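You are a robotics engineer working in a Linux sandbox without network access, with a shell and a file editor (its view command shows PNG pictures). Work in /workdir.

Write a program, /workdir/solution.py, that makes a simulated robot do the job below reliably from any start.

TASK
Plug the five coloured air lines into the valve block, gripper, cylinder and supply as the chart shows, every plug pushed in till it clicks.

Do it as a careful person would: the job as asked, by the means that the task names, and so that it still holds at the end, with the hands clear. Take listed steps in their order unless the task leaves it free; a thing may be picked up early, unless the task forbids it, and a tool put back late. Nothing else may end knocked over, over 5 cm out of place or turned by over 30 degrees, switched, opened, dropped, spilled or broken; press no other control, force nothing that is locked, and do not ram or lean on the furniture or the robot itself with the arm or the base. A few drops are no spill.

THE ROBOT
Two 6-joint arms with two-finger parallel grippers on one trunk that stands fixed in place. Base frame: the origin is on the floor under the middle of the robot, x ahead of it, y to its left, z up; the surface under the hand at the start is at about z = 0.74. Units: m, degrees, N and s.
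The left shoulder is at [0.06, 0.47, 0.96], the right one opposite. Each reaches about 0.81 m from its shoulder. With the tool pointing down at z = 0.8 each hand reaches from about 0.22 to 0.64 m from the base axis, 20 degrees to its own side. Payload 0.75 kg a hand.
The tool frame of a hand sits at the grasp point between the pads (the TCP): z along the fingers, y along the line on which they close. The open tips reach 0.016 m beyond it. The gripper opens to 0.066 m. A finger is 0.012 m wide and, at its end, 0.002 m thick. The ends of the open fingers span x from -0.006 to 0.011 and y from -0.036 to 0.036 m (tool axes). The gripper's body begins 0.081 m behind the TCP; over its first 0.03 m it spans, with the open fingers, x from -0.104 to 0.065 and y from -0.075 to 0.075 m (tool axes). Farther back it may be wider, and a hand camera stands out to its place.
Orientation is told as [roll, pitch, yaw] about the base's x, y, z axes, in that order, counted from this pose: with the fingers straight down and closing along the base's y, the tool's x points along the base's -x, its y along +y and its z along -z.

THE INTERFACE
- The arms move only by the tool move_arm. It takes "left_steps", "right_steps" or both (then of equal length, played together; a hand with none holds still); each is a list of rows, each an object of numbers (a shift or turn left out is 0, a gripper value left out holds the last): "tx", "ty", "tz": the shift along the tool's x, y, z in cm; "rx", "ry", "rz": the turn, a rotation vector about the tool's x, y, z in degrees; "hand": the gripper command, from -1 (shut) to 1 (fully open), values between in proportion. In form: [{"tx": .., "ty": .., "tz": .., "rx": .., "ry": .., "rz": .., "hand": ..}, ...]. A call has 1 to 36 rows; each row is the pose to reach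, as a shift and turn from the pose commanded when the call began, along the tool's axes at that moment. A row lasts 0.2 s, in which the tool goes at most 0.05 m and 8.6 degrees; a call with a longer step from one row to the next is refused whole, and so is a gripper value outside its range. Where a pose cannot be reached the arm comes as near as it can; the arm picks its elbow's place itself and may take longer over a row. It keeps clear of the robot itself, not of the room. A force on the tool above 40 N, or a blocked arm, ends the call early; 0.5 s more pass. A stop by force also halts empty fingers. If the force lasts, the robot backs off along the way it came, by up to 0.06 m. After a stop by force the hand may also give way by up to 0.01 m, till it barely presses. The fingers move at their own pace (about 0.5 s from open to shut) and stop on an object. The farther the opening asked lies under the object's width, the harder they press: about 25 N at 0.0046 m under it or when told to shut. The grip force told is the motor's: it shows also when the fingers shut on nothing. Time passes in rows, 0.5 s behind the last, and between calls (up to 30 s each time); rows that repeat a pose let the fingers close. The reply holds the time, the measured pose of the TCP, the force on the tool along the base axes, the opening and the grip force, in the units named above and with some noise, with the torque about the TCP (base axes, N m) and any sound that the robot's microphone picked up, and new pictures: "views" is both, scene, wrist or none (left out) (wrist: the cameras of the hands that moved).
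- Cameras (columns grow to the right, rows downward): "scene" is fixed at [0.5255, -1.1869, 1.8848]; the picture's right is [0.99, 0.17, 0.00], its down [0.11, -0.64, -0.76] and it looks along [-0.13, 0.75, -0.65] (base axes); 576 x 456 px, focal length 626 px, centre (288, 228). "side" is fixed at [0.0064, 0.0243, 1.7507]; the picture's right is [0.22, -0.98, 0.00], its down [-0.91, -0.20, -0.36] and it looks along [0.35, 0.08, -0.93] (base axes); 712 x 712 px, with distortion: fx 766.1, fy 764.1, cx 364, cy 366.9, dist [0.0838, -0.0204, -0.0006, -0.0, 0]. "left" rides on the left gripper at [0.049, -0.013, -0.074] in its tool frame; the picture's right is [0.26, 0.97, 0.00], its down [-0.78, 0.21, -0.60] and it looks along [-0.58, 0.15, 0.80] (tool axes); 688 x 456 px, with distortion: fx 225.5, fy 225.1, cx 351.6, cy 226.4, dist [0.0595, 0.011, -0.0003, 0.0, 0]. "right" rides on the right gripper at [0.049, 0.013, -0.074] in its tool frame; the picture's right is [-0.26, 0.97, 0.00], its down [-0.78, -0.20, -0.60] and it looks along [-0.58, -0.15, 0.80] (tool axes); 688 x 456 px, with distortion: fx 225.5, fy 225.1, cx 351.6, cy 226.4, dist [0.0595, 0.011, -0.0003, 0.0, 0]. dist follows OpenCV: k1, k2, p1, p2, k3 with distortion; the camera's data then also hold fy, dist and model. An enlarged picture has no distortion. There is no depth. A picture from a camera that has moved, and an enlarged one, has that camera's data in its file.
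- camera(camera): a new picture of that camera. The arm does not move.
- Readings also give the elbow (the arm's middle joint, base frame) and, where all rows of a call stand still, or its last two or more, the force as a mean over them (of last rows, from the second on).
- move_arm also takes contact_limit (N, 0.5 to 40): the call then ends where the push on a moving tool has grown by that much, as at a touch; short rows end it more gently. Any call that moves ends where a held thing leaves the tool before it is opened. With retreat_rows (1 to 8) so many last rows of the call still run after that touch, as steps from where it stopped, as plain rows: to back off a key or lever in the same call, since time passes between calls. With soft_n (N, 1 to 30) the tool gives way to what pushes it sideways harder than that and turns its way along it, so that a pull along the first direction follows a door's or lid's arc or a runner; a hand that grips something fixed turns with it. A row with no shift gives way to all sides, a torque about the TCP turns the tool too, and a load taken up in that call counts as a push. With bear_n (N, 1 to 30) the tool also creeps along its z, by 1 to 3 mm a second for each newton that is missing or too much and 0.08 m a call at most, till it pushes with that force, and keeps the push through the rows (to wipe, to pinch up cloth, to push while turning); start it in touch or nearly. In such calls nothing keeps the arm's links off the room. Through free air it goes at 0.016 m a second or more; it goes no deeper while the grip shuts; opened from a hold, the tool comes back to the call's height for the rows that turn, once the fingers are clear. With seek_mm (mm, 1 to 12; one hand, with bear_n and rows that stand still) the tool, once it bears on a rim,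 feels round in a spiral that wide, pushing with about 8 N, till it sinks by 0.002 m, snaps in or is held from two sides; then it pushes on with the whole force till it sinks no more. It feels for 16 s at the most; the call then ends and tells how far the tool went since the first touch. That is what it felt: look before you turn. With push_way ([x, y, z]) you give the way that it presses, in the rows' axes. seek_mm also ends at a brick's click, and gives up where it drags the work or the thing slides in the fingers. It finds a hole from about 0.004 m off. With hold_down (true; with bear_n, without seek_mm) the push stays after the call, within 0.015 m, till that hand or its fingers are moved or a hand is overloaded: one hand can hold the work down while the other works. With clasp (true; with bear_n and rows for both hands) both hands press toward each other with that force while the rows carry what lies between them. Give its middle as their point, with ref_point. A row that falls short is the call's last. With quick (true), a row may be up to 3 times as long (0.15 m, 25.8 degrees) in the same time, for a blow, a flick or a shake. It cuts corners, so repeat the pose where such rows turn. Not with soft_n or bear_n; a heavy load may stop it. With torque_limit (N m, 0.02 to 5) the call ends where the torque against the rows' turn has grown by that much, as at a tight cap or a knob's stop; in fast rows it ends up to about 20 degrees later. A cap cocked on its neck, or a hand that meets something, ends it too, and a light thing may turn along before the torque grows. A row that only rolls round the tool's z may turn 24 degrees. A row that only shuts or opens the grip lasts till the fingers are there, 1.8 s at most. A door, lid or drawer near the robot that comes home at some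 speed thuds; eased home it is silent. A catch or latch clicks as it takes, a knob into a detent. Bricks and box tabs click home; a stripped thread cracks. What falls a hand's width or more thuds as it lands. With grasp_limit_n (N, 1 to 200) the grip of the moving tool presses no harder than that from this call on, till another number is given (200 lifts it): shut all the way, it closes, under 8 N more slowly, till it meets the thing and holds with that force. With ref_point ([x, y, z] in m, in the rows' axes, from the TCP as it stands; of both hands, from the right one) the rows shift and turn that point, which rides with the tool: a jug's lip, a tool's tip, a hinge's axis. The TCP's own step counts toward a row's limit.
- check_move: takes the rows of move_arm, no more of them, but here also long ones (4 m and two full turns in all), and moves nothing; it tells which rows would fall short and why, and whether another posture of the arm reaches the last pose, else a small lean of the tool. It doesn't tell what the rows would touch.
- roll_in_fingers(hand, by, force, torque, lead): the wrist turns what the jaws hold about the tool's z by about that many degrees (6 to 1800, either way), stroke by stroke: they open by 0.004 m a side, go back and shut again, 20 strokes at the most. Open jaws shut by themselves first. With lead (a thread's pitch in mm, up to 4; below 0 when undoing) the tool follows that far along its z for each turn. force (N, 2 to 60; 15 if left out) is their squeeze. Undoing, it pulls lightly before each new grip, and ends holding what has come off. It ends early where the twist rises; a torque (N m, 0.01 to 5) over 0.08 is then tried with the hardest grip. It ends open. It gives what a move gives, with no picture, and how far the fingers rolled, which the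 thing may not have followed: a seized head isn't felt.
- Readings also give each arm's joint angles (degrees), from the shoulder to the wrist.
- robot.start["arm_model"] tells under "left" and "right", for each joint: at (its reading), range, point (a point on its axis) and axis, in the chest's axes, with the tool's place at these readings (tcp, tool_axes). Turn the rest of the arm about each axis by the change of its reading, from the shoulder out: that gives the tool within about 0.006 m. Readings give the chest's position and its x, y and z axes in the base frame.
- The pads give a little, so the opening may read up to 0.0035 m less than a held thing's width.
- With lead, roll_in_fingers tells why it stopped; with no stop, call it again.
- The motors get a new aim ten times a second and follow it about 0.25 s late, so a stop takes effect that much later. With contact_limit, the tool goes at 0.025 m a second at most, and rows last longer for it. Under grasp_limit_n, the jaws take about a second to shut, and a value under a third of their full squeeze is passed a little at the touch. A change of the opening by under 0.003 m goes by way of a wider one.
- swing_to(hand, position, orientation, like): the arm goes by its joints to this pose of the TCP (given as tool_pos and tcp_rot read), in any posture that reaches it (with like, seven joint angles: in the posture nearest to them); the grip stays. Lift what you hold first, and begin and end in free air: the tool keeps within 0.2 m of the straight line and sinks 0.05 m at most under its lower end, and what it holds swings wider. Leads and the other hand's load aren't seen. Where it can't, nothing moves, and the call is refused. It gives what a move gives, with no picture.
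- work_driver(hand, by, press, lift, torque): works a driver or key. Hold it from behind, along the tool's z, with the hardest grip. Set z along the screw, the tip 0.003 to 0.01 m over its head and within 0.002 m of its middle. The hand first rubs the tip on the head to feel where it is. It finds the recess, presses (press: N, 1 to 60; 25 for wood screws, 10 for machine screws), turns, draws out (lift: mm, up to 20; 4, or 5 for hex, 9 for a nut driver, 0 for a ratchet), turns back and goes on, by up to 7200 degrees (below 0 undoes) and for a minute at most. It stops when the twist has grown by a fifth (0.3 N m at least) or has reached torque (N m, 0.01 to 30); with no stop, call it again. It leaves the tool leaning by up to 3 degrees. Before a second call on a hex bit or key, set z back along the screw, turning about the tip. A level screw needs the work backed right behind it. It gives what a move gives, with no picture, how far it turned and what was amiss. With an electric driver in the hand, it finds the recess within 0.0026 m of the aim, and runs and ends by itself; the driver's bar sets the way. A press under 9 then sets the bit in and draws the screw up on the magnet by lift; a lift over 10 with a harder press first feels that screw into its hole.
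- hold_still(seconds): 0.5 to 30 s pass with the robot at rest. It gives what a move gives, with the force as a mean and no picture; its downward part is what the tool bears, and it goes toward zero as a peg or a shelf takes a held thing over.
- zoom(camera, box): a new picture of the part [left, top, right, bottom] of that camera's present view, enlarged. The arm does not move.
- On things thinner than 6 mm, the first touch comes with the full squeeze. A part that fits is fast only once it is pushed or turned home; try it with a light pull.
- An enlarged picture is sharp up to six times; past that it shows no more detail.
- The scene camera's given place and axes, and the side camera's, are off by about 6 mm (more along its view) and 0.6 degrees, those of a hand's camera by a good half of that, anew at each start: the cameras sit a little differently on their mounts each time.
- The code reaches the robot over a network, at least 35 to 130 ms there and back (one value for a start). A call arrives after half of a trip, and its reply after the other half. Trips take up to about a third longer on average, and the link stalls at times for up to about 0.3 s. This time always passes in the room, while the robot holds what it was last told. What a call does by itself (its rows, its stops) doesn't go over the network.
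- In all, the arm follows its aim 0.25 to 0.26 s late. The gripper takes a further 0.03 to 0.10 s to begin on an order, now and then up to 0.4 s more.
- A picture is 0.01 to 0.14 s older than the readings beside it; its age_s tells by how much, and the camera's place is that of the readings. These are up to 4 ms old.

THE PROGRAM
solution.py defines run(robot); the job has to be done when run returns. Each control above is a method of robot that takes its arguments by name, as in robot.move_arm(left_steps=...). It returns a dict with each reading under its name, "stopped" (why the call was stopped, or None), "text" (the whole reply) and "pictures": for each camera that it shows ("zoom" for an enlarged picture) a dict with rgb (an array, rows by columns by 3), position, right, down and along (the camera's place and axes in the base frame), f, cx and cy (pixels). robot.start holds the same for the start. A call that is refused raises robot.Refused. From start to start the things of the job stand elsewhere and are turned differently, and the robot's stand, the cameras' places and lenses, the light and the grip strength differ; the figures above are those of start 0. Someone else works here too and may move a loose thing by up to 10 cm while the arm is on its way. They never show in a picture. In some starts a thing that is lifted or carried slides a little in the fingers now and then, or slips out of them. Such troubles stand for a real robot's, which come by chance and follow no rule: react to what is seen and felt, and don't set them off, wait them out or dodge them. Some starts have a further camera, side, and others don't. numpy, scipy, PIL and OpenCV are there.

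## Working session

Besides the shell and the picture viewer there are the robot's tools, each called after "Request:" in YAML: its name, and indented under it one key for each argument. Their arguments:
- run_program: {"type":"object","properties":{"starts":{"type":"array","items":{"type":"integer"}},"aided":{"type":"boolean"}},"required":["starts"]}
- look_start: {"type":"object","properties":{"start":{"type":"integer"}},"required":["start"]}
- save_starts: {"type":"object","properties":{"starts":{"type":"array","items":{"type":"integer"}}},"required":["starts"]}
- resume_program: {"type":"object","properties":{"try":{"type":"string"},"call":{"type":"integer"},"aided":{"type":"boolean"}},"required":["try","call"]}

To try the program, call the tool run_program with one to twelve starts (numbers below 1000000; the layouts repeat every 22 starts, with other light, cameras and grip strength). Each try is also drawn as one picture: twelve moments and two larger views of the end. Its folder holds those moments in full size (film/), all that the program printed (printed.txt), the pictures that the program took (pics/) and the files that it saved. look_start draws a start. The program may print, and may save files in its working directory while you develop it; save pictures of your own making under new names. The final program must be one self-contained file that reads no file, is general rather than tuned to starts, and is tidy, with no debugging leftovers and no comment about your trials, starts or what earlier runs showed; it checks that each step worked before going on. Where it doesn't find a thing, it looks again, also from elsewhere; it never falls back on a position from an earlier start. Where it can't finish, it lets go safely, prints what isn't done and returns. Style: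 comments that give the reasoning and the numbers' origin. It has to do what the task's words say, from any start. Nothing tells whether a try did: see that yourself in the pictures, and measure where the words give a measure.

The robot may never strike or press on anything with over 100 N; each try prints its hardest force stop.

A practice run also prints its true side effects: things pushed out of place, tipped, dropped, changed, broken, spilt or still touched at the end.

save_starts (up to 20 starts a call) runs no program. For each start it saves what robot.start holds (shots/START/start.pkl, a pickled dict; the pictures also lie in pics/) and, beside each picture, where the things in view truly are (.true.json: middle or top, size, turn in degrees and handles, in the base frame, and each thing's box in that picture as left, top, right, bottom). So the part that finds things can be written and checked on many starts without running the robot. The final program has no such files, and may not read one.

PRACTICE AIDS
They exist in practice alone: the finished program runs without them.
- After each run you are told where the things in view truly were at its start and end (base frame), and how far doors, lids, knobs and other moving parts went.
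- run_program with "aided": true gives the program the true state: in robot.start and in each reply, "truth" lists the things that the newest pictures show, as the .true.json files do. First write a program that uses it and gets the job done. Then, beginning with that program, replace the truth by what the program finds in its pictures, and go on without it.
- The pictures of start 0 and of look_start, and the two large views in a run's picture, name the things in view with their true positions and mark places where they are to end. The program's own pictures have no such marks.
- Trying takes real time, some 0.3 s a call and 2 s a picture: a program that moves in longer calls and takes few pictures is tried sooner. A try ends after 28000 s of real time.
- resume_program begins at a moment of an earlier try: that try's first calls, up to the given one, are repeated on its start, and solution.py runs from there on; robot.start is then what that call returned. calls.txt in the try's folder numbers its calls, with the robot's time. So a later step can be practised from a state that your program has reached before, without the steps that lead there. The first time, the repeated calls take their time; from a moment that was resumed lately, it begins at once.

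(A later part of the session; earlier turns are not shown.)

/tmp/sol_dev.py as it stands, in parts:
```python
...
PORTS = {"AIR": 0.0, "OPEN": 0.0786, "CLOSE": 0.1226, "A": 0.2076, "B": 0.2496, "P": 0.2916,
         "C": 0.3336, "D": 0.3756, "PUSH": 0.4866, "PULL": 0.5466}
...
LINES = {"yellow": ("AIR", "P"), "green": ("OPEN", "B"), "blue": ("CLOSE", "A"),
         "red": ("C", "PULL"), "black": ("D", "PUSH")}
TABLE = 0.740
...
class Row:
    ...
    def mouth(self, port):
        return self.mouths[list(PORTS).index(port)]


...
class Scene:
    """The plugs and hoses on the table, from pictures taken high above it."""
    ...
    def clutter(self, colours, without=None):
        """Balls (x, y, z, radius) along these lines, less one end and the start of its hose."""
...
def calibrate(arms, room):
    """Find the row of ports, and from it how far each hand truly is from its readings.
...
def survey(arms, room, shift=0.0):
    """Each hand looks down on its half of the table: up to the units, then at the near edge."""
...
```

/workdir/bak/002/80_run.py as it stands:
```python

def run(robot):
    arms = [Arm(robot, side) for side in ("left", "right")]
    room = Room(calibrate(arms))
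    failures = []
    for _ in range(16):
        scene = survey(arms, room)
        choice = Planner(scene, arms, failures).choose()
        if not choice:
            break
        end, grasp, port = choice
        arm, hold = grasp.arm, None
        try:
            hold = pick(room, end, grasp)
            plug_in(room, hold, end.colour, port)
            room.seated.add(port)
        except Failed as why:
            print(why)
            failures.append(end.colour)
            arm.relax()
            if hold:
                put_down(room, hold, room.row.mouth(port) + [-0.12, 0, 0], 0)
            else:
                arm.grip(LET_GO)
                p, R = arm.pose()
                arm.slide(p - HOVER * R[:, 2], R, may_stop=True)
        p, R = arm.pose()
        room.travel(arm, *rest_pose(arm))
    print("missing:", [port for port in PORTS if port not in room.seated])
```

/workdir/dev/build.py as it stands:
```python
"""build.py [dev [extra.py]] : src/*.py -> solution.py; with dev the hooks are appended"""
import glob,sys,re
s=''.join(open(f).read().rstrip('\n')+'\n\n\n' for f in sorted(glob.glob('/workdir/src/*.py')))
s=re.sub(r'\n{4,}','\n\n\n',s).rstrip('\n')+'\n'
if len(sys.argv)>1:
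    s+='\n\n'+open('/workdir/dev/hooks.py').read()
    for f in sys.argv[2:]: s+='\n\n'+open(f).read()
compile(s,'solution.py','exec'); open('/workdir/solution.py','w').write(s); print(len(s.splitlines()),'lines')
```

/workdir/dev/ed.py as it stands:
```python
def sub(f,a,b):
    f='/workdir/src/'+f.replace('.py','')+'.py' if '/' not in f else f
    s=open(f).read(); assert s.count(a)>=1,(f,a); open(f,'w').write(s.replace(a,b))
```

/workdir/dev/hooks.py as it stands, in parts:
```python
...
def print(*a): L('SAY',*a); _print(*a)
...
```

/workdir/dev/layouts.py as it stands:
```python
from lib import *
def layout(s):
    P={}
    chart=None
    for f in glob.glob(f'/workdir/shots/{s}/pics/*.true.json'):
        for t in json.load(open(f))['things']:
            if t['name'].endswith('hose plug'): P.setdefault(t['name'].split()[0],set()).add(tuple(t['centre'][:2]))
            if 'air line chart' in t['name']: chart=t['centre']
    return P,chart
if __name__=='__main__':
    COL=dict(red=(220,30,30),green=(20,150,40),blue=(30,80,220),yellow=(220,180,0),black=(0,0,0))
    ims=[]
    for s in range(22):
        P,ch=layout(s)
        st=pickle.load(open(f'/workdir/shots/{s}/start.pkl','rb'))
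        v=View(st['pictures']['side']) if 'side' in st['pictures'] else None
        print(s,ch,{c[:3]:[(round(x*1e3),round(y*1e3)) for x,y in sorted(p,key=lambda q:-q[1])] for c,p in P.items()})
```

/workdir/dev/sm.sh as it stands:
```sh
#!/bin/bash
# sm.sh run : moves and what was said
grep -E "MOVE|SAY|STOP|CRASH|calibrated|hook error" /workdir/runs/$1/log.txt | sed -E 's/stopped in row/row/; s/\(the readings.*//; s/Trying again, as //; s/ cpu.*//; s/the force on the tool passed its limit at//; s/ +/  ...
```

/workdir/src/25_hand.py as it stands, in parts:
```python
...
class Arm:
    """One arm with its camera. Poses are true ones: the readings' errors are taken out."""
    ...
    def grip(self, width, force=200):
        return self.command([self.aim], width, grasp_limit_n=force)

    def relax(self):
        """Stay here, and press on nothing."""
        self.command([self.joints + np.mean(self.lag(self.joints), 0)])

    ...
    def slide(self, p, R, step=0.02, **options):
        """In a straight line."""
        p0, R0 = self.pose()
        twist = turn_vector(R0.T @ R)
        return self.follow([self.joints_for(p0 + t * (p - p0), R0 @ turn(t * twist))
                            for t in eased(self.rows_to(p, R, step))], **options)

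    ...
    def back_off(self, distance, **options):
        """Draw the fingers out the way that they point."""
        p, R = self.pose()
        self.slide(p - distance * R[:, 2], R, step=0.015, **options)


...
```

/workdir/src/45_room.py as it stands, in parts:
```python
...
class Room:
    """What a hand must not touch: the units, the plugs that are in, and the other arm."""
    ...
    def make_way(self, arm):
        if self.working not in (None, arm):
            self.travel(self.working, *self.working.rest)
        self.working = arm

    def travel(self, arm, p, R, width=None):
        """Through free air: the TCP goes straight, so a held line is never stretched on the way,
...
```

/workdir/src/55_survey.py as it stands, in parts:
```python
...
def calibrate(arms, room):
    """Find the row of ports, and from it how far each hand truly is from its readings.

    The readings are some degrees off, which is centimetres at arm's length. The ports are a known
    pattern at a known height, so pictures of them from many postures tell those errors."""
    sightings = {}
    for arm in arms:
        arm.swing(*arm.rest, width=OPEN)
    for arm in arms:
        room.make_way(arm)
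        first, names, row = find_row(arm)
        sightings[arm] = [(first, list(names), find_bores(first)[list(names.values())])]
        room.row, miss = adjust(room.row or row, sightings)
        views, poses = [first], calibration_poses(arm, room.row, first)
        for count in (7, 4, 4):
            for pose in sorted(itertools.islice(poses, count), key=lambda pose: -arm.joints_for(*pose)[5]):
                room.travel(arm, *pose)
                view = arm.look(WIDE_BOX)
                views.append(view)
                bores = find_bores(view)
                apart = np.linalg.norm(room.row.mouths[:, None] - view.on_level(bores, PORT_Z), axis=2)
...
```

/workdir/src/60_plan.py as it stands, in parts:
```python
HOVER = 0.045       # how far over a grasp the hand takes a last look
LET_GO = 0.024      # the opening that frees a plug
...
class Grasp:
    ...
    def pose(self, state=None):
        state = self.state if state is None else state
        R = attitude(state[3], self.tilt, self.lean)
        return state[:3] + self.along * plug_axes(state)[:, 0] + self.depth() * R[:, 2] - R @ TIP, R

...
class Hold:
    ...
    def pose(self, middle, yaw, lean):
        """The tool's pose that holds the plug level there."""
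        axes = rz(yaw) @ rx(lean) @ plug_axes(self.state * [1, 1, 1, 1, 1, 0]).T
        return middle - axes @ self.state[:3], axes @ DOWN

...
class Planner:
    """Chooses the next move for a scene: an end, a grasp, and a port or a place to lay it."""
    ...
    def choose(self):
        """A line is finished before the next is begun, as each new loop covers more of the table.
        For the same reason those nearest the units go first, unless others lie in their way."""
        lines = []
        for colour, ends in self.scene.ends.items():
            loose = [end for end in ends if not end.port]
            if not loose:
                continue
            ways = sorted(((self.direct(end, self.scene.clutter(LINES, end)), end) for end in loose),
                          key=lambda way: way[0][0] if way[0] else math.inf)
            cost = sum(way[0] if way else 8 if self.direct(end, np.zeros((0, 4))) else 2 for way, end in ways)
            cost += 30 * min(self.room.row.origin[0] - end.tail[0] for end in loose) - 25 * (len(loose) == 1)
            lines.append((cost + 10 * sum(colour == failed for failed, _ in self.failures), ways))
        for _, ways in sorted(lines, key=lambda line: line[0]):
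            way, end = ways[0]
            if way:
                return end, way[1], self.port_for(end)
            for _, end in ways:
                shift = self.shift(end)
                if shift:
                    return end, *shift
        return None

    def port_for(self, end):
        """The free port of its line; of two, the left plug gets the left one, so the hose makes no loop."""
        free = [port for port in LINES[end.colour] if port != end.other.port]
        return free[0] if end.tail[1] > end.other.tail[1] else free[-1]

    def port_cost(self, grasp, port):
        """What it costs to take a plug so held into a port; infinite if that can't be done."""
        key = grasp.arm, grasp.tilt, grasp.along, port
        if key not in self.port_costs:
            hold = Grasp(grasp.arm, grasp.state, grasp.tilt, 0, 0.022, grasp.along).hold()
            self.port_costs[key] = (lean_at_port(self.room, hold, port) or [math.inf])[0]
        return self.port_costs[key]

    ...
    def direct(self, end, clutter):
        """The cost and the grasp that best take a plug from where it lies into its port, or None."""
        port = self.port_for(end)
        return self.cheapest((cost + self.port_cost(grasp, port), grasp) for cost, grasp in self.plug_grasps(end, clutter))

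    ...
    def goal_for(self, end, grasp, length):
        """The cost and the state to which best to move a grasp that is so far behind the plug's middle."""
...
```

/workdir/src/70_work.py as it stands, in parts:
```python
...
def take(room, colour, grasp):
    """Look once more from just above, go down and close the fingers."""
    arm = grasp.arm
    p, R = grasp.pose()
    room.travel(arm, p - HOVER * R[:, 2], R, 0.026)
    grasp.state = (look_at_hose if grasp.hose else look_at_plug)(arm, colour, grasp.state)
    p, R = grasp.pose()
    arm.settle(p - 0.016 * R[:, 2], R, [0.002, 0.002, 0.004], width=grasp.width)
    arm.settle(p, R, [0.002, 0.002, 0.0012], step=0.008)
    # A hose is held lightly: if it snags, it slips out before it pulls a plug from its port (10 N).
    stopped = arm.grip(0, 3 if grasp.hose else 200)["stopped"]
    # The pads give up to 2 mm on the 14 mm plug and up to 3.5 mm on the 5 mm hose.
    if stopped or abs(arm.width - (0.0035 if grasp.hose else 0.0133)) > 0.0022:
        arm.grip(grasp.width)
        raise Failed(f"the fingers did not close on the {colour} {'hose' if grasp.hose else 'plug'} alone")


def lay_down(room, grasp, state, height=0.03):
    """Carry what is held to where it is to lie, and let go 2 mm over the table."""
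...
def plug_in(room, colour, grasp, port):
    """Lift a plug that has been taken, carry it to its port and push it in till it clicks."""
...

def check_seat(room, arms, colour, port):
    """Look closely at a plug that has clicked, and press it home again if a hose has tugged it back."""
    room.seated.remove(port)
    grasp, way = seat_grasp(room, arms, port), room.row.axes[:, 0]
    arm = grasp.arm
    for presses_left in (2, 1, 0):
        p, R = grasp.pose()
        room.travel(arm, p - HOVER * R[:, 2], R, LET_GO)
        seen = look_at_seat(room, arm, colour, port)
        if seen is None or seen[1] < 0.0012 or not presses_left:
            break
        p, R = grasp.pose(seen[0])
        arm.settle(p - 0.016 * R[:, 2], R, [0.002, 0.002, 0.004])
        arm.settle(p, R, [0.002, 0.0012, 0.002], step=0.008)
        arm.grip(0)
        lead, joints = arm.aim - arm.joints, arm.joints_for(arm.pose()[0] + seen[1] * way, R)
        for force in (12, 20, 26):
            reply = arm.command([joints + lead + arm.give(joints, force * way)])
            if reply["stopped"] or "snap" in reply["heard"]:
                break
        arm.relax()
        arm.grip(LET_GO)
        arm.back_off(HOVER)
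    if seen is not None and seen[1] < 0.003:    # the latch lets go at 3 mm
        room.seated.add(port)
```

View /workdir/v/a.png

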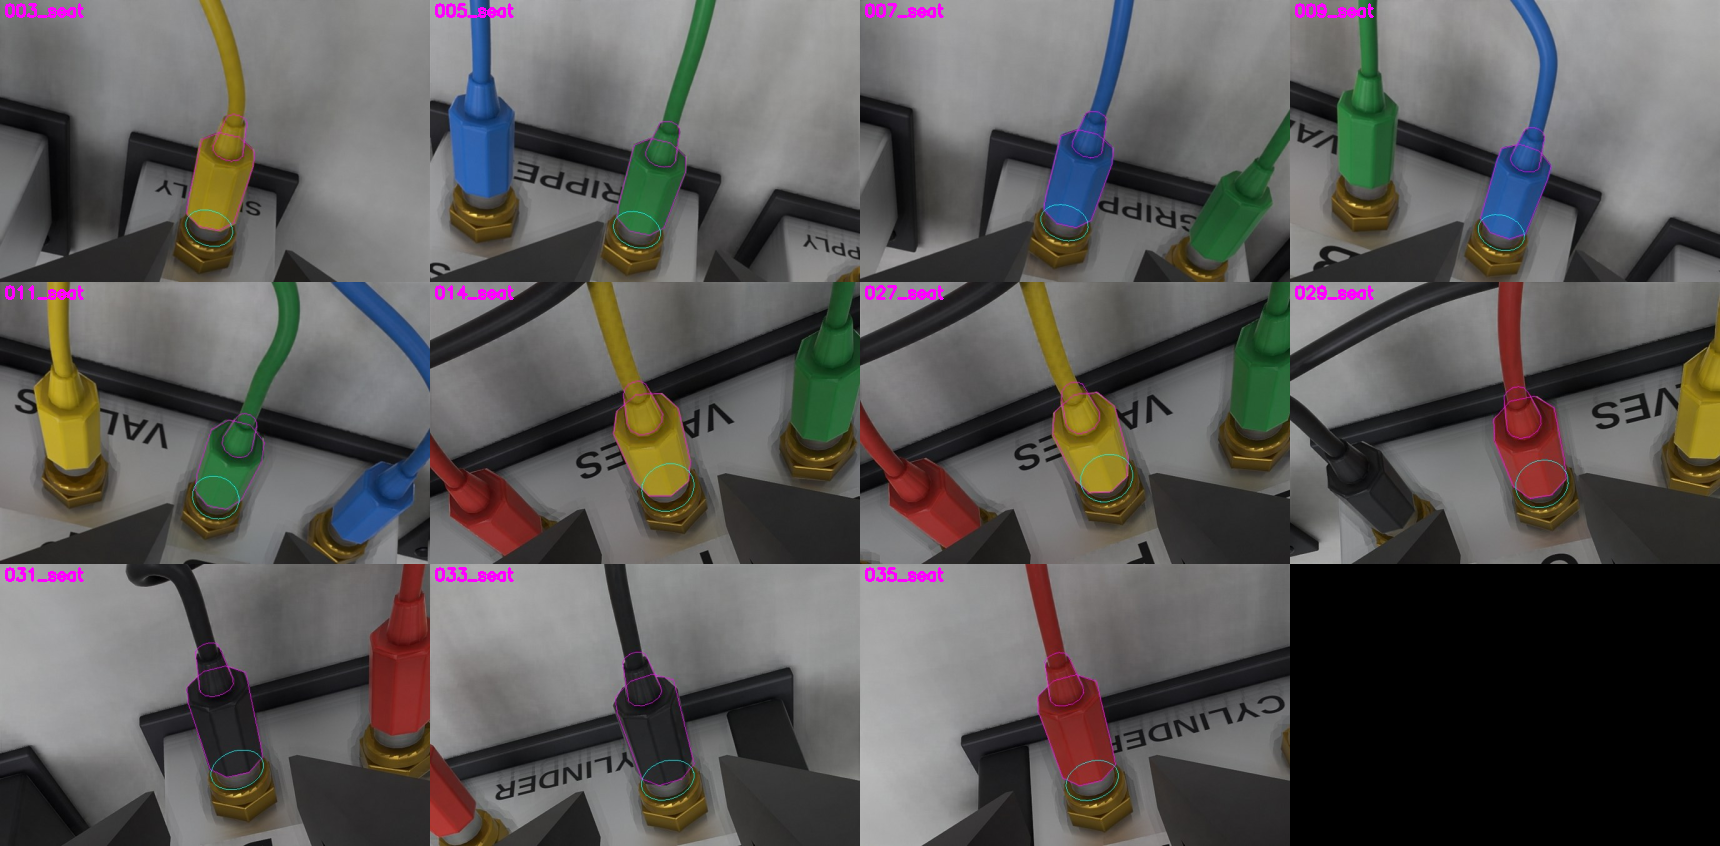

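```bash
cd /workdir/dev; python3 - <<'EOF'
from ed import sub
sub('70_work',"seen[1] < 0.0012 or","seen[1] < 0.0013 or")
sub('70_work','''    room.travel(arm, p - HOVER * R[:, 2], R, 0.026)
    grasp.state =''','''    room.make_way(arm)
    arm.grip(LET_GO)
    room.travel(arm, p - HOVER * R[:, 2], R)
    grasp.state =''')
sub('60_plan','''            ways = sorted(((self.direct(end, self.scene.clutter(LINES, end)), end) for end in loose),
                          key=lambda way: way[0][0] if way[0] else math.inf)
''','''            ways = sorted(((self.direct(end, self.scene.clutter(LINES, end)), end) for end in loose),
                          key=lambda way: way[0][0] + 10 * self.slack(way[1]) if way[0] else math.inf)
''')
sub('60_plan','''    def port_cost(self''','''    def slack(self, end):
        """How much nearer to the other end a plug gets in its port. Drawn, that end just trails,
        but a hose that is pushed shoves it anywhere, so the plug that makes less slack goes first."""
        span = lambda point: np.linalg.norm(point[:2] - end.other.tail)
        return max(span(end.tail) - span(self.room.row.mouth(self.port_for(end))), 0)

    def port_cost(self''')
open('/workdir/src/80_run.py','w').write('''
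def make_move(planner, end, grasp, goal):
    """Take a plug or hose to its goal. If that fails, it is laid down for a new grasp."""
    room, arm = planner.room, grasp.arm
    take(room, end.colour, grasp)
    try:
        if isinstance(goal, str):
            plug_in(room, end.colour, grasp, goal)
        else:
            height = 0.02 if grasp.hose else 0.045    # a hose is kept low, so that its plug trails
            arm.back_off(height)
            lay_down(room, grasp, goal, height)
    except Failed:
        if arm.width > 0.01:
            p, R = arm.pose()
            arm.slide(p + [-0.02, 0, 0], R, may_stop=True)
            arm.slide(p + [-0.04, 0, 0.03], R, may_stop=True)
            spot = planner.goal_for(end, grasp, 0)
            lay_down(room, grasp, spot[1] if spot else grasp.state, 0.045)
        raise


def withdraw(arm):
    """Let go of whatever is in the fingers, and draw them up till they are well over all hoses."""
    if arm.width < 0.012:
        arm.relax()
        arm.grip(0.02)
    p, R = arm.pose()
    if p[2] < TABLE + 0.09:
        arm.back_off((TABLE + 0.1 - p[2]) / -R[2, 2], may_stop=True)


def connect(arms, room):
    """Look at the table, make one move and look again, till all ten plugs are in and home."""
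    failures, blanks = [], 0
    for _ in range(50):
        try:
            # Where the pictures leave nothing to do, look again from a little to each side.
            scene = Scene(survey(arms, room, (0, 0.07, -0.07)[blanks]), room)
            room.seated = {end.port for ends in scene.ends.values() for end in ends if end.port}
            if len(room.seated) == len(PORTS):
                for port in PORTS:
                    check_seat(room, arms, port)
                if len(room.seated) == len(PORTS):
                    return
                continue
            planner = Planner(scene, arms, failures)
            move = planner.choose()
            blanks = 0 if move else blanks + 1
            if blanks == 3:
                print("Giving up, as no way is left to take the remaining plugs.")
                return
            if move:
                failures.append((move[0].colour, move[1].state))
                make_move(planner, *move)
                failures.pop()
        except Failed as why:
            print(f"Trying again, as {why}.")
        withdraw(room.working)


def run(robot):
    arms, room = [Arm(robot, side) for side in ("left", "right")], Room()
    try:
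        calibrate(arms, room)
        connect(arms, room)
        room.make_way(None)
    except (Failed, robot.Refused) as why:
        print(f"Giving up, as {why}.")
        if room.working:
            withdraw(room.working)
    missing = [f"{colour} in {port}" for colour, ports in LINES.items() for port in ports if port not in room.seated]
    print("Not done: " + ", ".join(missing) + "." if missing else "All ten plugs have clicked in and are seen to be home.")
''')
sub('70_work','''def check_seat(room, arms, colour, port):
    """Look closely at a plug that has clicked, and press it home again if a hose has tugged it back."""
    room.seated.remove(port)
''','''def check_seat(room, arms, port):
    """Look closely at a plug that has clicked, and press it home again if a hose has tugged it back."""
    colour = next(colour for colour in LINES if port in LINES[colour])
    room.seated.remove(port)
''')
EOF
grep -n "arm.width < 0.015" -r ../bak/004/src
```

```text
../bak/004/src/80_run.py:25:        if arm.width < 0.015:
```

```bash
cd /workdir/dev; python3 - <<'EOF'
from ed import sub
sub('80_run',"if arm.width < 0.012:","if arm.width < 0.015:")
sub('70_work','''    room.seated.remove(port)
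    grasp, way''','''    grasp, way''')
sub('70_work','''    if seen is not None and seen[1] < 0.003:    # the latch lets go at 3 mm
        room.seated.add(port)
''','''    if seen is None or seen[1] > 0.003:    # the latch lets go at 3 mm
        room.seated.remove(port)
''')
sub('70_work','''    row, options = room.row, []
    state =''','''    row, options, room = room.row, [], copy.copy(room)
    room.seated = room.seated - {port}    # that plug itself is no obstacle
    state =''')
EOF
cd ..; python3 dev/build.py dev; mkdir -p bak/005; cp -r src bak/005/; python3 dev/layouts.py 2>&1 | head -30
```

```text
1606 lines
0 [0.706, 0.021, 0.873] {'red': [(259, 322), (227, -151)], 'blu': [(339, 450), (301, -23)], 'yel': [(373, 436), (450, -33)], 'bla': [(451, 247), (424, -227)], 'gre': [(442, 397), (494, -74)]}
1 None {'red': [(267, 69), (235, -404)], 'blu': [(387, 242), (495, -219)], 'yel': [(341, 65), (324, -409)], 'bla': [(479, 54), (472, -420)], 'gre': [(382, 152), (385, -322)]}
2 [0.71, 0.091, 0.873] {'red': [(312, 211), (327, -264)], 'blu': [(272, 273), (281, -202)], 'yel': [(456, 270), (332, -185)], 'bla': [(356, 254), (398, -217)], 'gre': [(398, 382), (446, -85)]}
3 None {'red': [(279, 137), (277, -337)], 'blu': [(339, 162), (338, -313)], 'yel': [(406, 277), (509, -186)], 'bla': [(495, 111), (402, -343)], 'gre': [(450, 69), (487, -377)]}
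4 None {'red': [(298, 234), (309, -240)], 'blu': [(347, 270), (342, -205)], 'yel': [(523, 378), (480, -95)], 'bla': [(522, 146), (486, -327)], 'gre': [(468, 284), (435, -189)]}
5 [0.674, -0.038, 0.873] {'red': [(266, 264), (258, -210)], 'blu': [(299, 413), (303, -62)], 'yel': [(434, 250), (448, -225)], 'bla': [(366, 275), (360, -199)], 'gre': [(333, 354), (418, -113)]}
6 None {'red': [(292, 154), (281, -320)], 'blu': [(325, 264), (297, -210)], 'yel': [(423, 323), (506, -144)], 'bla': [(408, 136), (466, -335)], 'gre': [(529, 206), (518, -268)]}
7 None {'red': [(318, 47), (248, -421)], 'blu': [(290, 110), (298, -354)], 'yel': [(334, 219), (315, -255)], 'bla': [(466, 141), (459, -334)], 'gre': [(399, 275), (391, -196)]}
8 None {'red': [(325, 183), (334, -291)], 'blu': [(395, 420), (341, -50)], 'yel': [(332, 286), (373, -186)], 'bla': [(541, 205), (516, -269)], 'gre': [(423, 353), (504, -115)]}
9 [0.72, 0.162, 0.873] {'red': [(263, 280), (245, -194)], 'blu': [(377, 434), (443, -35)], 'yel': [(477, 277), (442, -196)], 'bla': [(441, 277), (358, -167)], 'gre': [(367, 308), (409, -163)]}
10 None {'red': [(262, 179), (260, -291)], 'blu': [(229, 261), (279, -207)], 'yel': [(368, 365), (442, -102)], 'bla': [(454, 238), (472, -236)], 'gre': [(484, 254), (405, -200)]}
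11 None {'red': [(299, 133), (291, -342)], 'blu': [(457, 392), (345, -69)], 'yel': [(474, 200), (496, -264)], 'bla': [(428, 301), (542, -159)], 'gre': [(509, 279), (460, -187)]}
12 None {'red': [(289, 242), (305, -232)], 'blu': [(372, 366), (342, -107)], 'yel': [(497, 416), (437, -53)], 'bla': [(431, 202), (498, -261)], 'gre': [(544, 271), (523, -199)]}
13 None {'red': [(314, 172), (292, -302)], 'blu': [(414, 353), (288, -105)], 'yel': [(542, 184), (496, -287)], 'bla': [(411, 183), (543, -272)], 'gre': [(492, 292), (469, -182)]}
14 None {'red': [(245, 210), (253, -265)], 'blu': [(307, 314), (242, -156)], 'yel': [(366, 285), (350, -189)], 'bla': [(386, 138), (321, -332)], 'gre': [(422, 361), (466, -112)]}
15 None {'red': [(287, 226), (323, -233)], 'blu': [(316, 385), (278, -86)], 'yel': [(417, 435), (549, -20)], 'bla': [(441, 278), (446, -196)], 'gre': [(547, 378), (517, -94)]}
16 None {'red': [(317, 208), (280, -265)], 'blu': [(387, 448), (226, 54)], 'yel': [(348, 205), (334, -265)], 'bla': [(520, 349), (497, -115)], 'gre': [(474, 442), (524, -28)]}
17 None {'red': [(318, 171), (354, -302)], 'blu': [(382, 387), (491, -75)], 'yel': [(423, 279), (374, -193)], 'bla': [(488, 210), (516, -251)], 'gre': [(551, 336), (467, -129)]}
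18 None {'red': [(285, 185), (359, -284)], 'blu': [(353, 275), (289, -194)], 'yel': [(559, 353), (495, -117)], 'bla': [(417, 283), (512, -181)], 'gre': [(544, 195), (449, -268)]}
19 None {'red': [(363, 202), (325, -271)], 'blu': [(434, 451), (543, -11)], 'yel': [(503, 248), (491, -224)], 'bla': [(433, 171), (547, -286)], 'gre': [(572, 445), (450, -14)]}
20 [0.749, -0.107, 0.873] {'red': [(280, 160), (317, -313)], 'blu': [(393, 322), (367, -152)], 'yel': [(360, 164), (362, -311)], 'bla': [(422, 214), (427, -261)], 'gre': [(451, 338), (473, -136)]}
21 [0.699, -0.016, 0.873] {'red': [(252, 146), (321, -324)], 'blu': [(348, 254), (324, -219)], 'yel': [(481, 219), (437, -252)], 'bla': [(366, 273), (366, -201)], 'gre': [(409, 159), (481, -308)]}
```

Request:
run_program:
  starts: [22,23,27,31,32,36,38,43]
  aided: true

```text
start 22: the program ran to its end; ended at 696 s after 516 calls; force stops 0; side effects: none; picture: runs/022_start22/film.png
truly, at the start (base frame, m): red air line middle [0.243, 0.086, 0.743]; red hose plug middle [0.259, 0.322, 0.747], turned -13.0 degrees; red hose plug middle [0.227, -0.151, 0.747], turned -12.0 degrees; blue air line middle [0.32, 0.213, 0.743]; blue hose plug middle [0.339, 0.45, 0.747], turned -12.0 degrees; blue hose plug middle [0.301, -0.023, 0.747], turned -13.0 degrees; yellow air line middle [0.411, 0.201, 0.743]; yellow hose plug middle [0.373, 0.436, 0.747], turned 4.0 degrees; yellow hose plug middle [0.45, -0.033, 0.747], turned 5.0 degrees; black air line middle [0.441, 0.01, 0.743]; black hose plug middle [0.451, 0.247, 0.747], turned -6.0 degrees; black hose plug middle [0.424, -0.227, 0.747], turned -11.0 degrees; green air line middle [0.468, 0.162, 0.743]; green hose plug middle [0.442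, 0.397, 0.747], turned -3.0 degrees; green hose plug middle [0.494, -0.074, 0.747], turned -2.0 degrees; model finger middle [0.355, -0.4, 0.769], turned -90.0 degrees
truly, at the end (base frame, m): red air line middle [0.374, -0.047, 0.758]; red hose plug middle [0.489, 0.058, 0.779], turned -89.0 degrees; red hose plug middle [0.489, -0.155, 0.78], turned -92.0 degrees; blue air line middle [0.368, 0.234, 0.757]; blue hose plug middle [0.489, 0.268, 0.779], turned -7.0 degrees; blue hose plug middle [0.489, 0.184, 0.779], turned 164.0 degrees; yellow air line middle [0.388, 0.244, 0.755]; yellow hose plug middle [0.489, 0.39, 0.779], turned -27.0 degrees; yellow hose plug middle [0.488, 0.1, 0.779], turned -175.0 degrees; black air line middle [0.414, 0.003, 0.756]; black hose plug middle [0.489, 0.016, 0.78], turned -89.0 degrees; black hose plug middle [0.489, -0.095, 0.78], turned 114.0 degrees; green air line middle [0.371, 0.215, 0.756]; green hose plug middle [0.489, 0.312, 0.779], turned -3.0 degrees; green hose plug middle [0.489, 0.142, 0.779], turned 167.0 degrees; model forearm middle [0.441, -0.494, 0.922], turned to 120.0 degrees (shut 0.0, open 120.0)
truly, parts that move: model forearm turns from 0 (shut) to 120 (open) degrees: 120 at the start, 120 to 120 on the way, 120 at the end
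Trying again, as the green plug did not click into B.
All ten plugs have clicked in and are seen to be home.

start 23: the program ran to its end; ended at 511 s after 383 calls; force stops 0; side effects: none; picture: runs/022_start23/film.png
truly, at the start (base frame, m): red air line middle [0.251, -0.168, 0.743]; red hose plug middle [0.267, 0.069, 0.747], turned -13.0 degrees; red hose plug middle [0.235, -0.404, 0.747], turned -12.0 degrees; blue air line middle [0.435, 0.01, 0.743]; blue hose plug middle [0.387, 0.242, 0.747], turned 4.0 degrees; blue hose plug middle [0.495, -0.219, 0.747], turned -67.0 degrees; yellow air line middle [0.333, -0.172, 0.743]; yellow hose plug middle [0.341, 0.065, 0.747], turned -11.0 degrees; yellow hose plug middle [0.324, -0.409, 0.747], turned -10.0 degrees; black air line middle [0.475, -0.183, 0.743]; black hose plug middle [0.479, 0.054, 0.747], turned -9.0 degrees; black hose plug middle [0.472, -0.42, 0.747], turned -6.0 degrees; green air line middle [0.383, -0.085, 0.743]; green hose plug middle [0.382, 0.152, 0.747], turned -8.0 degrees; green hose plug middle [0.385, -0.322, 0.747], turned -7.0 degrees; air line chart middle [0.718, -0.085, 0.873], turned -86.0 degrees
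truly, at the end (base frame, m): red air line middle [0.384, -0.221, 0.757]; red hose plug middle [0.489, -0.142, 0.779], turned -27.0 degrees; red hose plug middle [0.489, -0.355, 0.779], turned -167.0 degrees; blue air line middle [0.407, -0.022, 0.761]; blue hose plug middle [0.489, 0.068, 0.78], turned 32.0 degrees; blue hose plug middle [0.489, -0.016, 0.779], turned -97.0 degrees; yellow air line middle [0.397, 0.03, 0.762]; yellow hose plug middle [0.488, 0.19, 0.78], turned 90.0 degrees; yellow hose plug middle [0.489, -0.1, 0.78], turned 134.0 degrees; black air line middle [0.437, -0.22, 0.755]; black hose plug middle [0.489, -0.183, 0.78], turned 87.0 degrees; black hose plug middle [0.489, -0.295, 0.779], turned 95.0 degrees; green air line middle [0.38, -0.006, 0.756]; green hose plug middle [0.489, 0.112, 0.78], turned -6.0 degrees; green hose plug middle [0.489, -0.058, 0.779], turned 97.0 degrees; red thumb nut middle [0.272, 0.44, 0.747], turned -90.0 degrees
All ten plugs have clicked in and are seen to be home.

start 27: the program ran to its end; ended at 570 s after 402 calls; force stops 0; side effects: none; picture: runs/022_start27/film.png
truly, at the start (base frame, m): red air line middle [0.262, 0.027, 0.743]; red hose plug middle [0.266, 0.264, 0.747], turned -10.0 degrees; red hose plug middle [0.258, -0.21, 0.747], turned -9.0 degrees; blue air line middle [0.301, 0.176, 0.743]; blue hose plug middle [0.299, 0.413, 0.747], turned -7.0 degrees; blue hose plug middle [0.303, -0.062, 0.747], turned -8.0 degrees; yellow air line middle [0.442, 0.013, 0.743]; yellow hose plug middle [0.434, 0.25, 0.747], turned -7.0 degrees; yellow hose plug middle [0.448, -0.224, 0.747], turned -6.0 degrees; black air line middle [0.359, 0.038, 0.743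]; black hose plug middle [0.366, 0.275, 0.747], turned -12.0 degrees; black hose plug middle [0.361, -0.199, 0.747], turned -7.0 degrees; green air line middle [0.375, 0.121, 0.743]; green hose plug middle [0.333, 0.354, 0.747], turned 2.0 degrees; green hose plug middle [0.418, -0.112, 0.747], turned 4.0 degrees; air line chart middle [0.674, -0.038, 0.873], turned -89.0 degrees
truly, at the end (base frame, m): red air line middle [0.374, -0.096, 0.757]; red hose plug middle [0.489, 0.008, 0.779], turned -69.0 degrees; red hose plug middle [0.489, -0.205, 0.779], turned -167.0 degrees; blue air line middle [0.367, 0.182, 0.759]; blue hose plug middle [0.489, 0.218, 0.78], turned 73.0 degrees; blue hose plug middle [0.488, 0.134, 0.78], turned 104.0 degrees; yellow air line middle [0.39, 0.193, 0.756]; yellow hose plug middle [0.488, 0.34, 0.78], turned -108.0 degrees; yellow hose plug middle [0.489, 0.05, 0.78], turned -92.0 degrees; black air line middle [0.413, -0.026, 0.763]; black hose plug middle [0.488, -0.033, 0.779], turned 78.0 degrees; black hose plug middle [0.489, -0.145, 0.78], turned 174.0 degrees; green air line middle [0.385, 0.135, 0.757]; green hose plug middle [0.489, 0.261, 0.78], turned 68.0 degrees; green hose plug middle [0.489, 0.092, 0.78], turned 92.0 degrees; model forearm middle [0.442, -0.544, 0.922], turned to 120.0 degrees (shut 0.0, open 120.0)
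truly, parts that move: model forearm turns from 0 (shut) to 120 (open) degrees: 120 at the start, 120 to 120 on the way, 120 at the end
Trying again, as the arm was stopped.
All ten plugs have clicked in and are seen to be home.

start 31: the program ran to its end; ended at 496 s after 369 calls; force stops 0; side effects: none; picture: runs/022_start31/film.png
truly, at the start (base frame, m): red air line middle [0.255, 0.043, 0.743]; red hose plug middle [0.263, 0.28, 0.747], turned -11.0 degrees; red hose plug middle [0.245, -0.194, 0.747], turned -11.0 degrees; blue air line middle [0.404, 0.199, 0.743]; blue hose plug middle [0.377, 0.434, 0.747], turned -4.0 degrees; blue hose plug middle [0.443, -0.035, 0.747], turned 0.0 degrees; yellow air line middle [0.46, 0.04, 0.743]; yellow hose plug middle [0.477, 0.277, 0.747], turned -12.0 degrees; yellow hose plug middle [0.442, -0.196, 0.747], turned -12.0 degrees; black air line middle [0.384, 0.054, 0.744]; black hose plug middle [0.441, 0.277, 0.747], turned -2.0 degrees; black hose plug middle [0.358, -0.167, 0.747], turned -3.0 degrees; green air line middle [0.386, 0.072, 0.743]; green hose plug middle [0.367, 0.308, 0.747], turned -6.0 degrees; green hose plug middle [0.409, -0.163, 0.747], turned -9.0 degrees; model finger middle [0.355, -0.4, 0.769], turned -90.0 degrees
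truly, at the end (base frame, m): red air line middle [0.374, -0.046, 0.757]; red hose plug middle [0.489, 0.058, 0.78], turned 26.0 degrees; red hose plug middle [0.489, -0.155, 0.779], turned -115.0 degrees; blue air line middle [0.378, 0.203, 0.757]; blue hose plug middle [0.489, 0.268, 0.78], turned -69.0 degrees; blue hose plug middle [0.489, 0.184, 0.78], turned -93.0 degrees; yellow air line middle [0.401, 0.219, 0.757]; yellow hose plug middle [0.489, 0.39, 0.779], turned -88.0 degrees; yellow hose plug middle [0.488, 0.099, 0.779], turned -92.0 degrees; black air line middle [0.409, 0.032, 0.761]; black hose plug middle [0.489, 0.017, 0.78], turned -94.0 degrees; black hose plug middle [0.489, -0.094, 0.78], turned 105.0 degrees; green air line middle [0.369, 0.227, 0.758]; green hose plug middle [0.489, 0.312, 0.78], turned -12.0 degrees; green hose plug middle [0.488, 0.142, 0.78], turned 94.0 degrees; model forearm middle [0.441, -0.494, 0.922], turned to 120.0 degrees (shut 0.0, open 120.0)
truly, parts that move: model forearm turns from 0 (shut) to 120 (open) degrees: 120 at the start, 120 to 120 on the way, 120 at the end
All ten plugs have clicked in and are seen to be home.

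start 32: the program ran to its end; ended at 525 s after 382 calls; force stops 0; side effects: none; picture: runs/022_start32/film.png
truly, at the start (base frame, m): red air line middle [0.251, -0.055, 0.744]; red hose plug middle [0.262, 0.179, 0.747], turned -95.0 degrees; red hose plug middle [0.26, -0.291, 0.747], turned -11.0 degrees; blue air line middle [0.254, 0.027, 0.743]; blue hose plug middle [0.229, 0.261, 0.747], turned -12.0 degrees; blue hose plug middle [0.279, -0.207, 0.747], turned -7.0 degrees; yellow air line middle [0.401, 0.131, 0.743]; yellow hose plug middle [0.368, 0.365, 0.747], turned -8.0 degrees; yellow hose plug middle [0.442, -0.102, 0.747], turned 3.0 degrees; black air line middle [0.464, 0.001, 0.743]; black hose plug middle [0.454, 0.238, 0.747], turned 16.0 degrees; black hose plug middle [0.472, -0.236, 0.747], turned -2.0 degrees; green air line middle [0.414, 0.032, 0.745]; green hose plug middle [0.484, 0.254, 0.748], turned -110.0 degrees; green hose plug middle [0.405, -0.2, 0.747], turned -6.0 degrees; air line chart middle [0.685, -0.031, 0.873], turned -89.0 degrees
truly, at the end (base frame, m): red air line middle [0.374, -0.097, 0.759]; red hose plug middle [0.488, 0.008, 0.78], turned -84.0 degrees; red hose plug middle [0.489, -0.205, 0.78], turned -152.0 degrees; blue air line middle [0.368, 0.167, 0.758]; blue hose plug middle [0.489, 0.218, 0.779], turned -42.0 degrees; blue hose plug middle [0.489, 0.134, 0.779], turned 111.0 degrees; yellow air line middle [0.389, 0.19, 0.756]; yellow hose plug middle [0.488, 0.34, 0.78], turned -14.0 degrees; yellow hose plug middle [0.489, 0.05, 0.78], turned 93.0 degrees; black air line middle [0.427, -0.012, 0.769]; black hose plug middle [0.489, -0.034, 0.78], turned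 -91.0 degrees; black hose plug middle [0.489, -0.144, 0.779], turned 93.0 degrees; green air line middle [0.372, 0.167, 0.758]; green hose plug middle [0.489, 0.262, 0.78], turned -89.0 degrees; green hose plug middle [0.489, 0.092, 0.78], turned -90.0 degrees; model forearm middle [0.441, -0.544, 0.922], turned to 120.0 degrees (shut 0.0, open 120.0)
truly, parts that move: model forearm turns from 0 (shut) to 120 (open) degrees: 120 at the start, 120 to 120 on the way, 120 at the end
All ten plugs have clicked in and are seen to be home.

start 36: the program ran to its end; ended at 500 s after 365 calls; force stops 0; side effects: none; picture: runs/022_start36/film.png
truly, at the start (base frame, m): red air line middle [0.249, -0.028, 0.743]; red hose plug middle [0.245, 0.21, 0.747], turned -6.0 degrees; red hose plug middle [0.253, -0.265, 0.747], turned -6.0 degrees; blue air line middle [0.28, 0.078, 0.743]; blue hose plug middle [0.307, 0.314, 0.747], turned -12.0 degrees; blue hose plug middle [0.242, -0.156, 0.747], turned -103.0 degrees; yellow air line middle [0.358, 0.048, 0.744]; yellow hose plug middle [0.366, 0.285, 0.747], turned -11.0 degrees; yellow hose plug middle [0.35, -0.189, 0.747], turned -89.0 degrees; black air line middle [0.353, -0.097, 0.743]; black hose plug middle [0.386, 0.138, 0.747], turned -15.0 degrees; black hose plug middle [0.321, -0.332, 0.747], turned -14.0 degrees; green air line middle [0.444, 0.124, 0.743]; green hose plug middle [0.422, 0.361, 0.747], turned -3.0 degrees; green hose plug middle [0.466, -0.112, 0.747], turned -3.0 degrees; air line chart middle [0.703, -0.051, 0.873], turned -92.0 degrees
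truly, at the end (base frame, m): red air line middle [0.405, -0.094, 0.766]; red hose plug middle [0.489, -0.042, 0.78], turned -44.0 degrees; red hose plug middle [0.488, -0.254, 0.78], turned -97.0 degrees; blue air line middle [0.383, 0.091, 0.757]; blue hose plug middle [0.489, 0.168, 0.779], turned 20.0 degrees; blue hose plug middle [0.489, 0.084, 0.779], turned 94.0 degrees; yellow air line middle [0.389, 0.143, 0.756]; yellow hose plug middle [0.489, 0.29, 0.78], turned -173.0 degrees; yellow hose plug middle [0.488, 0.0, 0.78], turned -101.0 degrees; black air line middle [0.378, -0.114, 0.755]; black hose plug middle [0.489, -0.083, 0.78], turned -94.0 degrees; black hose plug middle [0.489, -0.195, 0.78], turned 97.0 degrees; green air line middle [0.409, 0.069, 0.757]; green hose plug middle [0.489, 0.212, 0.78], turned -175.0 degrees; green hose plug middle [0.489, 0.041, 0.78], turned -92.0 degrees; model forearm middle [0.441, -0.594, 0.922], turned to 120.0 degrees (shut 0.0, open 120.0)
truly, parts that move: model forearm turns from 0 (shut) to 120 (open) degrees: 120 at the start, 120 to 120 on the way, 120 at the end
All ten plugs have clicked in and are seen to be home.

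start 38: the program ran to its end; ended at 1282 s after 865 calls; force stops 1, the hardest at 40 N; side effects: al red hose a on the floor; al red hose b on the floor; al yellow hose a on the floor; al yellow hose b on the floor; picture: runs/022_start38/film.png
truly, at the start (base frame, m): red air line middle [0.298, -0.028, 0.743]; red hose plug middle [0.317, 0.208, 0.747], turned -10.0 degrees; red hose plug middle [0.28, -0.265, 0.747], turned -10.0 degrees; blue air line middle [0.355, 0.222, 0.743]; blue hose plug middle [0.387, 0.448, 0.747], turned -6.0 degrees; blue hose plug middle [0.226, 0.054, 0.727], turned -162.0 degrees; yellow air line middle [0.331, -0.029, 0.745]; yellow hose plug middle [0.348, 0.205, 0.747], turned -107.0 degrees; yellow hose plug middle [0.334, -0.265, 0.747], turned -8.0 degrees; black air line middle [0.514, 0.117, 0.744]; black hose plug middle [0.52, 0.349, 0.747], turned 1.0 degrees; black hose plug middle [0.497, -0.115, 0.747], turned 3.0 degrees; green air line middle [0.49, 0.206, 0.743]; green hose plug middle [0.474, 0.442, 0.747], turned 0.0 degrees; green hose plug middle [0.524, -0.028, 0.747], turned 7.0 degrees; model finger middle [0.405, -0.45, 0.769], turned -90.0 degrees
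truly, at the end (base frame, m): red air line middle [0.245, -0.434, 0.003]; red hose plug middle [0.223, -0.585, 0.007], turned 110.0 degrees; red hose plug middle [0.08, -0.297, 0.007], turned 159.0 degrees; blue air line middle [0.327, 0.224, 0.729]; blue hose plug middle [0.539, 0.218, 0.779], turned -24.0 degrees; blue hose plug middle [0.223, 0.229, 0.568], turned 176.0 degrees; yellow air line middle [0.158, -0.469, 0.003]; yellow hose plug middle [0.191, -0.701, 0.007], turned 171.0 degrees; yellow hose plug middle [0.102, -0.238, 0.007], turned -82.0 degrees; black air line middle [0.417, -0.096, 0.758]; black hose plug middle [0.538, -0.033, 0.779], turned -92.0 degrees; black hose plug middle [0.539, -0.145, 0.779], turned 108.0 degrees; green air line middle [0.423, 0.168, 0.758]; green hose plug middle [0.539, 0.262, 0.779], turned -21.0 degrees; green hose plug middle [0.539, 0.092, 0.779], turned -146.0 degrees; model forearm middle [0.491, -0.544, 0.922], turned to 120.0 degrees (shut 0.0, open 120.0)
truly, parts that move: model forearm turns from 0 (shut) to 120 (open) degrees: 120 at the start, 120 to 120 on the way, 120 at the end
Trying again, as the black plug did not click into D.
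Trying again, as the fingers did not close on the blue plug alone.
Trying again, as the fingers did not close on the blue plug alone.
Trying again, as the fingers did not close on the blue plug alone.
Trying again, as the fingers did not close on the blue plug alone.
Trying again, as the fingers did not close on the blue plug alone.
Trying again, as the fingers did not close on the blue plug alone.
Trying again, as the blue hose is not where it was seen.
Trying again, as the blue hose is not where it was seen.
Trying again, as the blue hose is not where it was seen.
Trying again, as the blue hose is not where it was seen.
Trying again, as the blue hose is not where it was seen.
Trying again, as the blue hose is not where it was seen.
Trying again, as the blue hose is not where it was seen.
Trying again, as the fingers did not close on the blue hose alone.
Trying again, as the blue hose is not where it was seen.
Trying again, as the fingers did not close on the blue plug alone.
Trying again, as the fingers did not close on the blue plug alone.
Trying again, as the fingers did not close on the blue hose alone.
Trying again, as the fingers did not close on the blue hose alone.
Trying again, as the fingers did not close on the blue hose alone.
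Trying again, as the fingers did not close on the blue hose alone.
Trying again, as the blue plug is not where it was seen.
Trying again, as the blue plug is not where it was seen.
Not done: yellow in AIR, yellow in P, blue in A, red in C, red in PULL.

start 43: the program ran to its end; ended at 613 s after 439 calls; force stops 0; side effects: none; picture: runs/022_start43/film.png
truly, at the start (base frame, m): red air line middle [0.289, -0.088, 0.743]; red hose plug middle [0.252, 0.146, 0.747], turned 4.0 degrees; red hose plug middle [0.321, -0.324, 0.747], turned 2.0 degrees; blue air line middle [0.327, 0.019, 0.743]; blue hose plug middle [0.348, 0.254, 0.747], turned -16.0 degrees; blue hose plug middle [0.324, -0.219, 0.747], turned -5.0 degrees; yellow air line middle [0.467, -0.017, 0.744]; yellow hose plug middle [0.481, 0.219, 0.747], turned -14.0 degrees; yellow hose plug middle [0.437, -0.252, 0.747], turned -22.0 degrees; black air line middle [0.366, 0.036, 0.743]; black hose plug middle [0.366, 0.273, 0.747], turned -8.0 degrees; black hose plug middle [0.366, -0.201, 0.747], turned -8.0 degrees; green air line middle [0.442, -0.075, 0.743]; green hose plug middle [0.409, 0.159, 0.747], turned -7.0 degrees; green hose plug middle [0.481, -0.308, 0.747], turned -5.0 degrees; air line chart middle [0.699, -0.016, 0.873], turned -93.0 degrees
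truly, at the end (base frame, m): red air line middle [0.374, -0.145, 0.759]; red hose plug middle [0.489, -0.042, 0.78], turned -24.0 degrees; red hose plug middle [0.489, -0.255, 0.78], turned 160.0 degrees; blue air line middle [0.368, 0.133, 0.759]; blue hose plug middle [0.488, 0.168, 0.779], turned 32.0 degrees; blue hose plug middle [0.489, 0.084, 0.78], turned -70.0 degrees; yellow air line middle [0.387, 0.145, 0.761]; yellow hose plug middle [0.489, 0.29, 0.78], turned -89.0 degrees; yellow hose plug middle [0.489, 0.0, 0.78], turned -94.0 degrees; black air line middle [0.369, -0.125, 0.758]; black hose plug middle [0.489, -0.084, 0.779], turned -86.0 degrees; black hose plug middle [0.489, -0.195, 0.78], turned 32.0 degrees; green air line middle [0.377, 0.102, 0.755]; green hose plug middle [0.488, 0.212, 0.779], turned -60.0 degrees; green hose plug middle [0.489, 0.042, 0.78], turned -92.0 degrees; model forearm middle [0.441, -0.594, 0.922], turned to 120.0 degrees (shut 0.0, open 120.0)
truly, parts that move: model forearm turns from 0 (shut) to 120 (open) degrees: 120 at the start, 120 to 120 on the way, 120 at the end
Trying again, as the fingers did not close on the black plug alone.
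All ten plugs have clicked in and are seen to be home.
```

```bash
cd /workdir; dev/sm.sh 022_start38 60; grep " scene " runs/022_start38/log.txt | cut -c1-120 | head -14
```

```text
[ 35 63] calibrated [553.8 343.9 9.1] rms 0.21 [8, 8]
[ 44 77] MOVE green plug left [-77. 103.8] 95 t/l [20. 0.] w/a [22. -3.] -> OPEN
[ 72 115] MOVE green hose left [ -30.2 -330.1] -70 t/l [20. 12.] w/a [14. 0.] -> [-120. -185.]
[ 96 152] MOVE green plug left [ -76.1 -227.4] -45 t/l [20. 0.] w/a [22. -3.] -> B
[127 192] MOVE black plug right [ -80.3 -403.7] -47 t/l [20. 10.] w/a [22. -3.] -> PUSH
[157 229] MOVE black plug left [-95. -93.7] 65 t/l [28. 20.] w/a [18. -3.] -> D
[213 291] SAY the black plug did not click into D.
[223 304] MOVE black plug left [-133.2 -150.3] 73 t/l [20. 0.] w/a [22. -3.] -> D
[252 346] MOVE blue plug left [-162.7 115.1] 85 t/l [20. 0.] w/a [22. -3.] -> CLOSE
[280 383] MOVE blue plug left [-19.7 211.1] -179 t/l [20. 10.] w/a [22. -3.] -> A
[292 404] SAY the fingers did not close on the blue plug alone.
[302 420] MOVE blue plug left [ 23.4 211.1] -102 t/l [28. 10.] w/a [22. -3.] -> A
[314 437] SAY the fingers did not close on the blue plug alone.
[324 451] MOVE blue plug left [ 30.1 209.4] -100 t/l [12. 10.] w/a [22. -7.] -> A
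[333 467] SAY the fingers did not close on the blue plug alone.
[343 481] MOVE blue plug left [ 41. 208.5] -95 t/l [28. 20.] w/a [22. -3.] -> A
[351 496] SAY the fingers did not close on the blue plug alone.
[361 510] MOVE blue plug left [ 3.5 199.5] -88 t/l [20. 0.] w/a [22. -3.] -> A
[370 526] SAY the fingers did not close on the blue plug alone.
[380 540] MOVE blue plug left [ 16.3 197.1] -82 t/l [20. 0.] w/a [22. -3.] -> A
[388 554] SAY the fingers did not close on the blue plug alone.
[398 567] MOVE blue hose left [ 27.4 154. ] 90 t/l [ 5. -12.] w/a [14. 0.] -> [-165. 40.]
[402 577] SAY the blue hose is not where it was seen.
[412 591] MOVE blue hose left [ 27.3 138.2] 90 t/l [ 5. -12.] w/a [14. 0.] -> [-165. -20.]
[416 600] SAY the blue hose is not where it was seen.
[426 613] MOVE blue hose left [ 25. 109.] 90 t/l [ 5. -12.] w/a [14. 0.] -> [-195. -20.]
[430 622] SAY the blue hose is not where it was seen.
[440 636] MOVE blue hose left [22.8 91.7] -90 t/l [20. 12.] w/a [14. 0.] -> [-195. -80.]
[444 645] SAY the blue hose is not where it was seen.
[454 659] MOVE blue hose left [26.6 65.5] -90 t/l [20. 22.] w/a [14. 0.] -> [-210. -140.]
[458 668] SAY the blue hose is not where it was seen.
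[468 682] MOVE blue hose left [26.5 49.5] -90 t/l [20. 22.] w/a [14. 0.] -> [-225. -155.]
[472 692] SAY the blue hose is not where it was seen.
[482 706] NO MOVE
[491 717] MOVE blue hose left [ 27.5 169.7] 90 t/l [ 20. -12.] w/a [14. 0.] -> [-150. 40.]
[494 724] SAY the blue hose is not where it was seen.
[504 738] NO MOVE
[513 749] NO MOVE
[522 761] MOVE blue hose left [ 17.4 234. ] -80 t/l [5. 0.] w/a [14. 0.] -> [-150. 85.]
[532 782] SAY the fingers did not close on the blue hose alone.
[544 797] MOVE blue hose left [34.7 81.4] -90 t/l [20. 12.] w/a [14. 0.] -> [-210. -80.]
[548 806] SAY the blue hose is not where it was seen.
[558 820] NO MOVE
[567 831] NO MOVE
[576 842] MOVE blue plug left [-307.1 -117.5] -180 t/l [20. 0.] w/a [22. -3.] -> A
[584 859] SAY the fingers did not close on the blue plug alone.
[594 875] NO MOVE
[603 886] NO MOVE
[612 897] MOVE blue plug left [-306.8 -115.1] 179 t/l [20. 0.] w/a [22. -3.] -> A
[620 913] SAY the fingers did not close on the blue plug alone.
[630 930] NO MOVE
[639 941] NO MOVE
[648 952] MOVE blue hose left [-262.9 -115.6] 177 t/l [5. 0.] w/a [14. 0.] -> [-225. -110.]
[656 968] STOP row 1 (left hand): 40 N 
[657 969] SAY the fingers did not close on the blue hose alone.
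[669 987] NO MOVE
[678 998] NO MOVE
[687 1009] MOVE blue hose left [-247.5 -115.8] 176 t/l [5. 0.] w/a [14. 0.] -> [-210. -110.]
[696 1032] SAY the fingers did not close on the blue hose alone.
[708 1049] NO MOVE
[ 44    77] scene [37, 39, 42, 44] yel:LL435 gre:LL435 blu:LL435 red:LL435 bla:LL435
[ 72   115] scene [65, 67, 70, 72] yel:LL435 gre:SL430 blu:LL430 red:LL435 bla:LL435
[ 96   152] scene [89, 91, 94, 96] yel:LL435 gre:SL435 blu:LL405 red:LL435 bla:LL435
[127   192] scene [120, 122, 125, 127] yel:LL435 gre:SS430 blu:LL405 red:LL435 bla:LL435
[157   229] scene [150, 152, 155, 157] yel:LL435 gre:SS425 blu:LL405 red:LL435 bla:SL430
[223   304] scene [216, 218, 221, 223] yel:LL435 gre:SS430 blu:LL400 red:LL435 bla:SL435
[252   346] scene [245, 247, 250, 252] yel:LL435 gre:SS430 blu:LL405 red:LL435 bla:SS435
[280   383] scene [273, 275, 278, 280] yel:0 gre:SS430 blu:SL1010 red:0 bla:SS435
[302   420] scene [295, 297, 300, 302] yel:0 gre:SS430 blu:SL1075 red:0 bla:SS435
[324   451] scene [317, 319, 322, 324] yel:0 gre:SS430 blu:SL1075 red:0 bla:SS435
[343   481] scene [336, 338, 341, 343] yel:0 gre:SS430 blu:SL1090 red:0 bla:SS435
[361   510] scene [354, 356, 359, 361] yel:0 gre:SS430 blu:SL995 red:0 bla:SS435
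[380   540] scene [373, 375, 378, 380] yel:0 gre:SS430 blu:SL390 red:0 bla:SS435
[398   567] scene [391, 393, 396, 398] yel:0 gre:SS430 blu:SL385 red:0 bla:SS435
```

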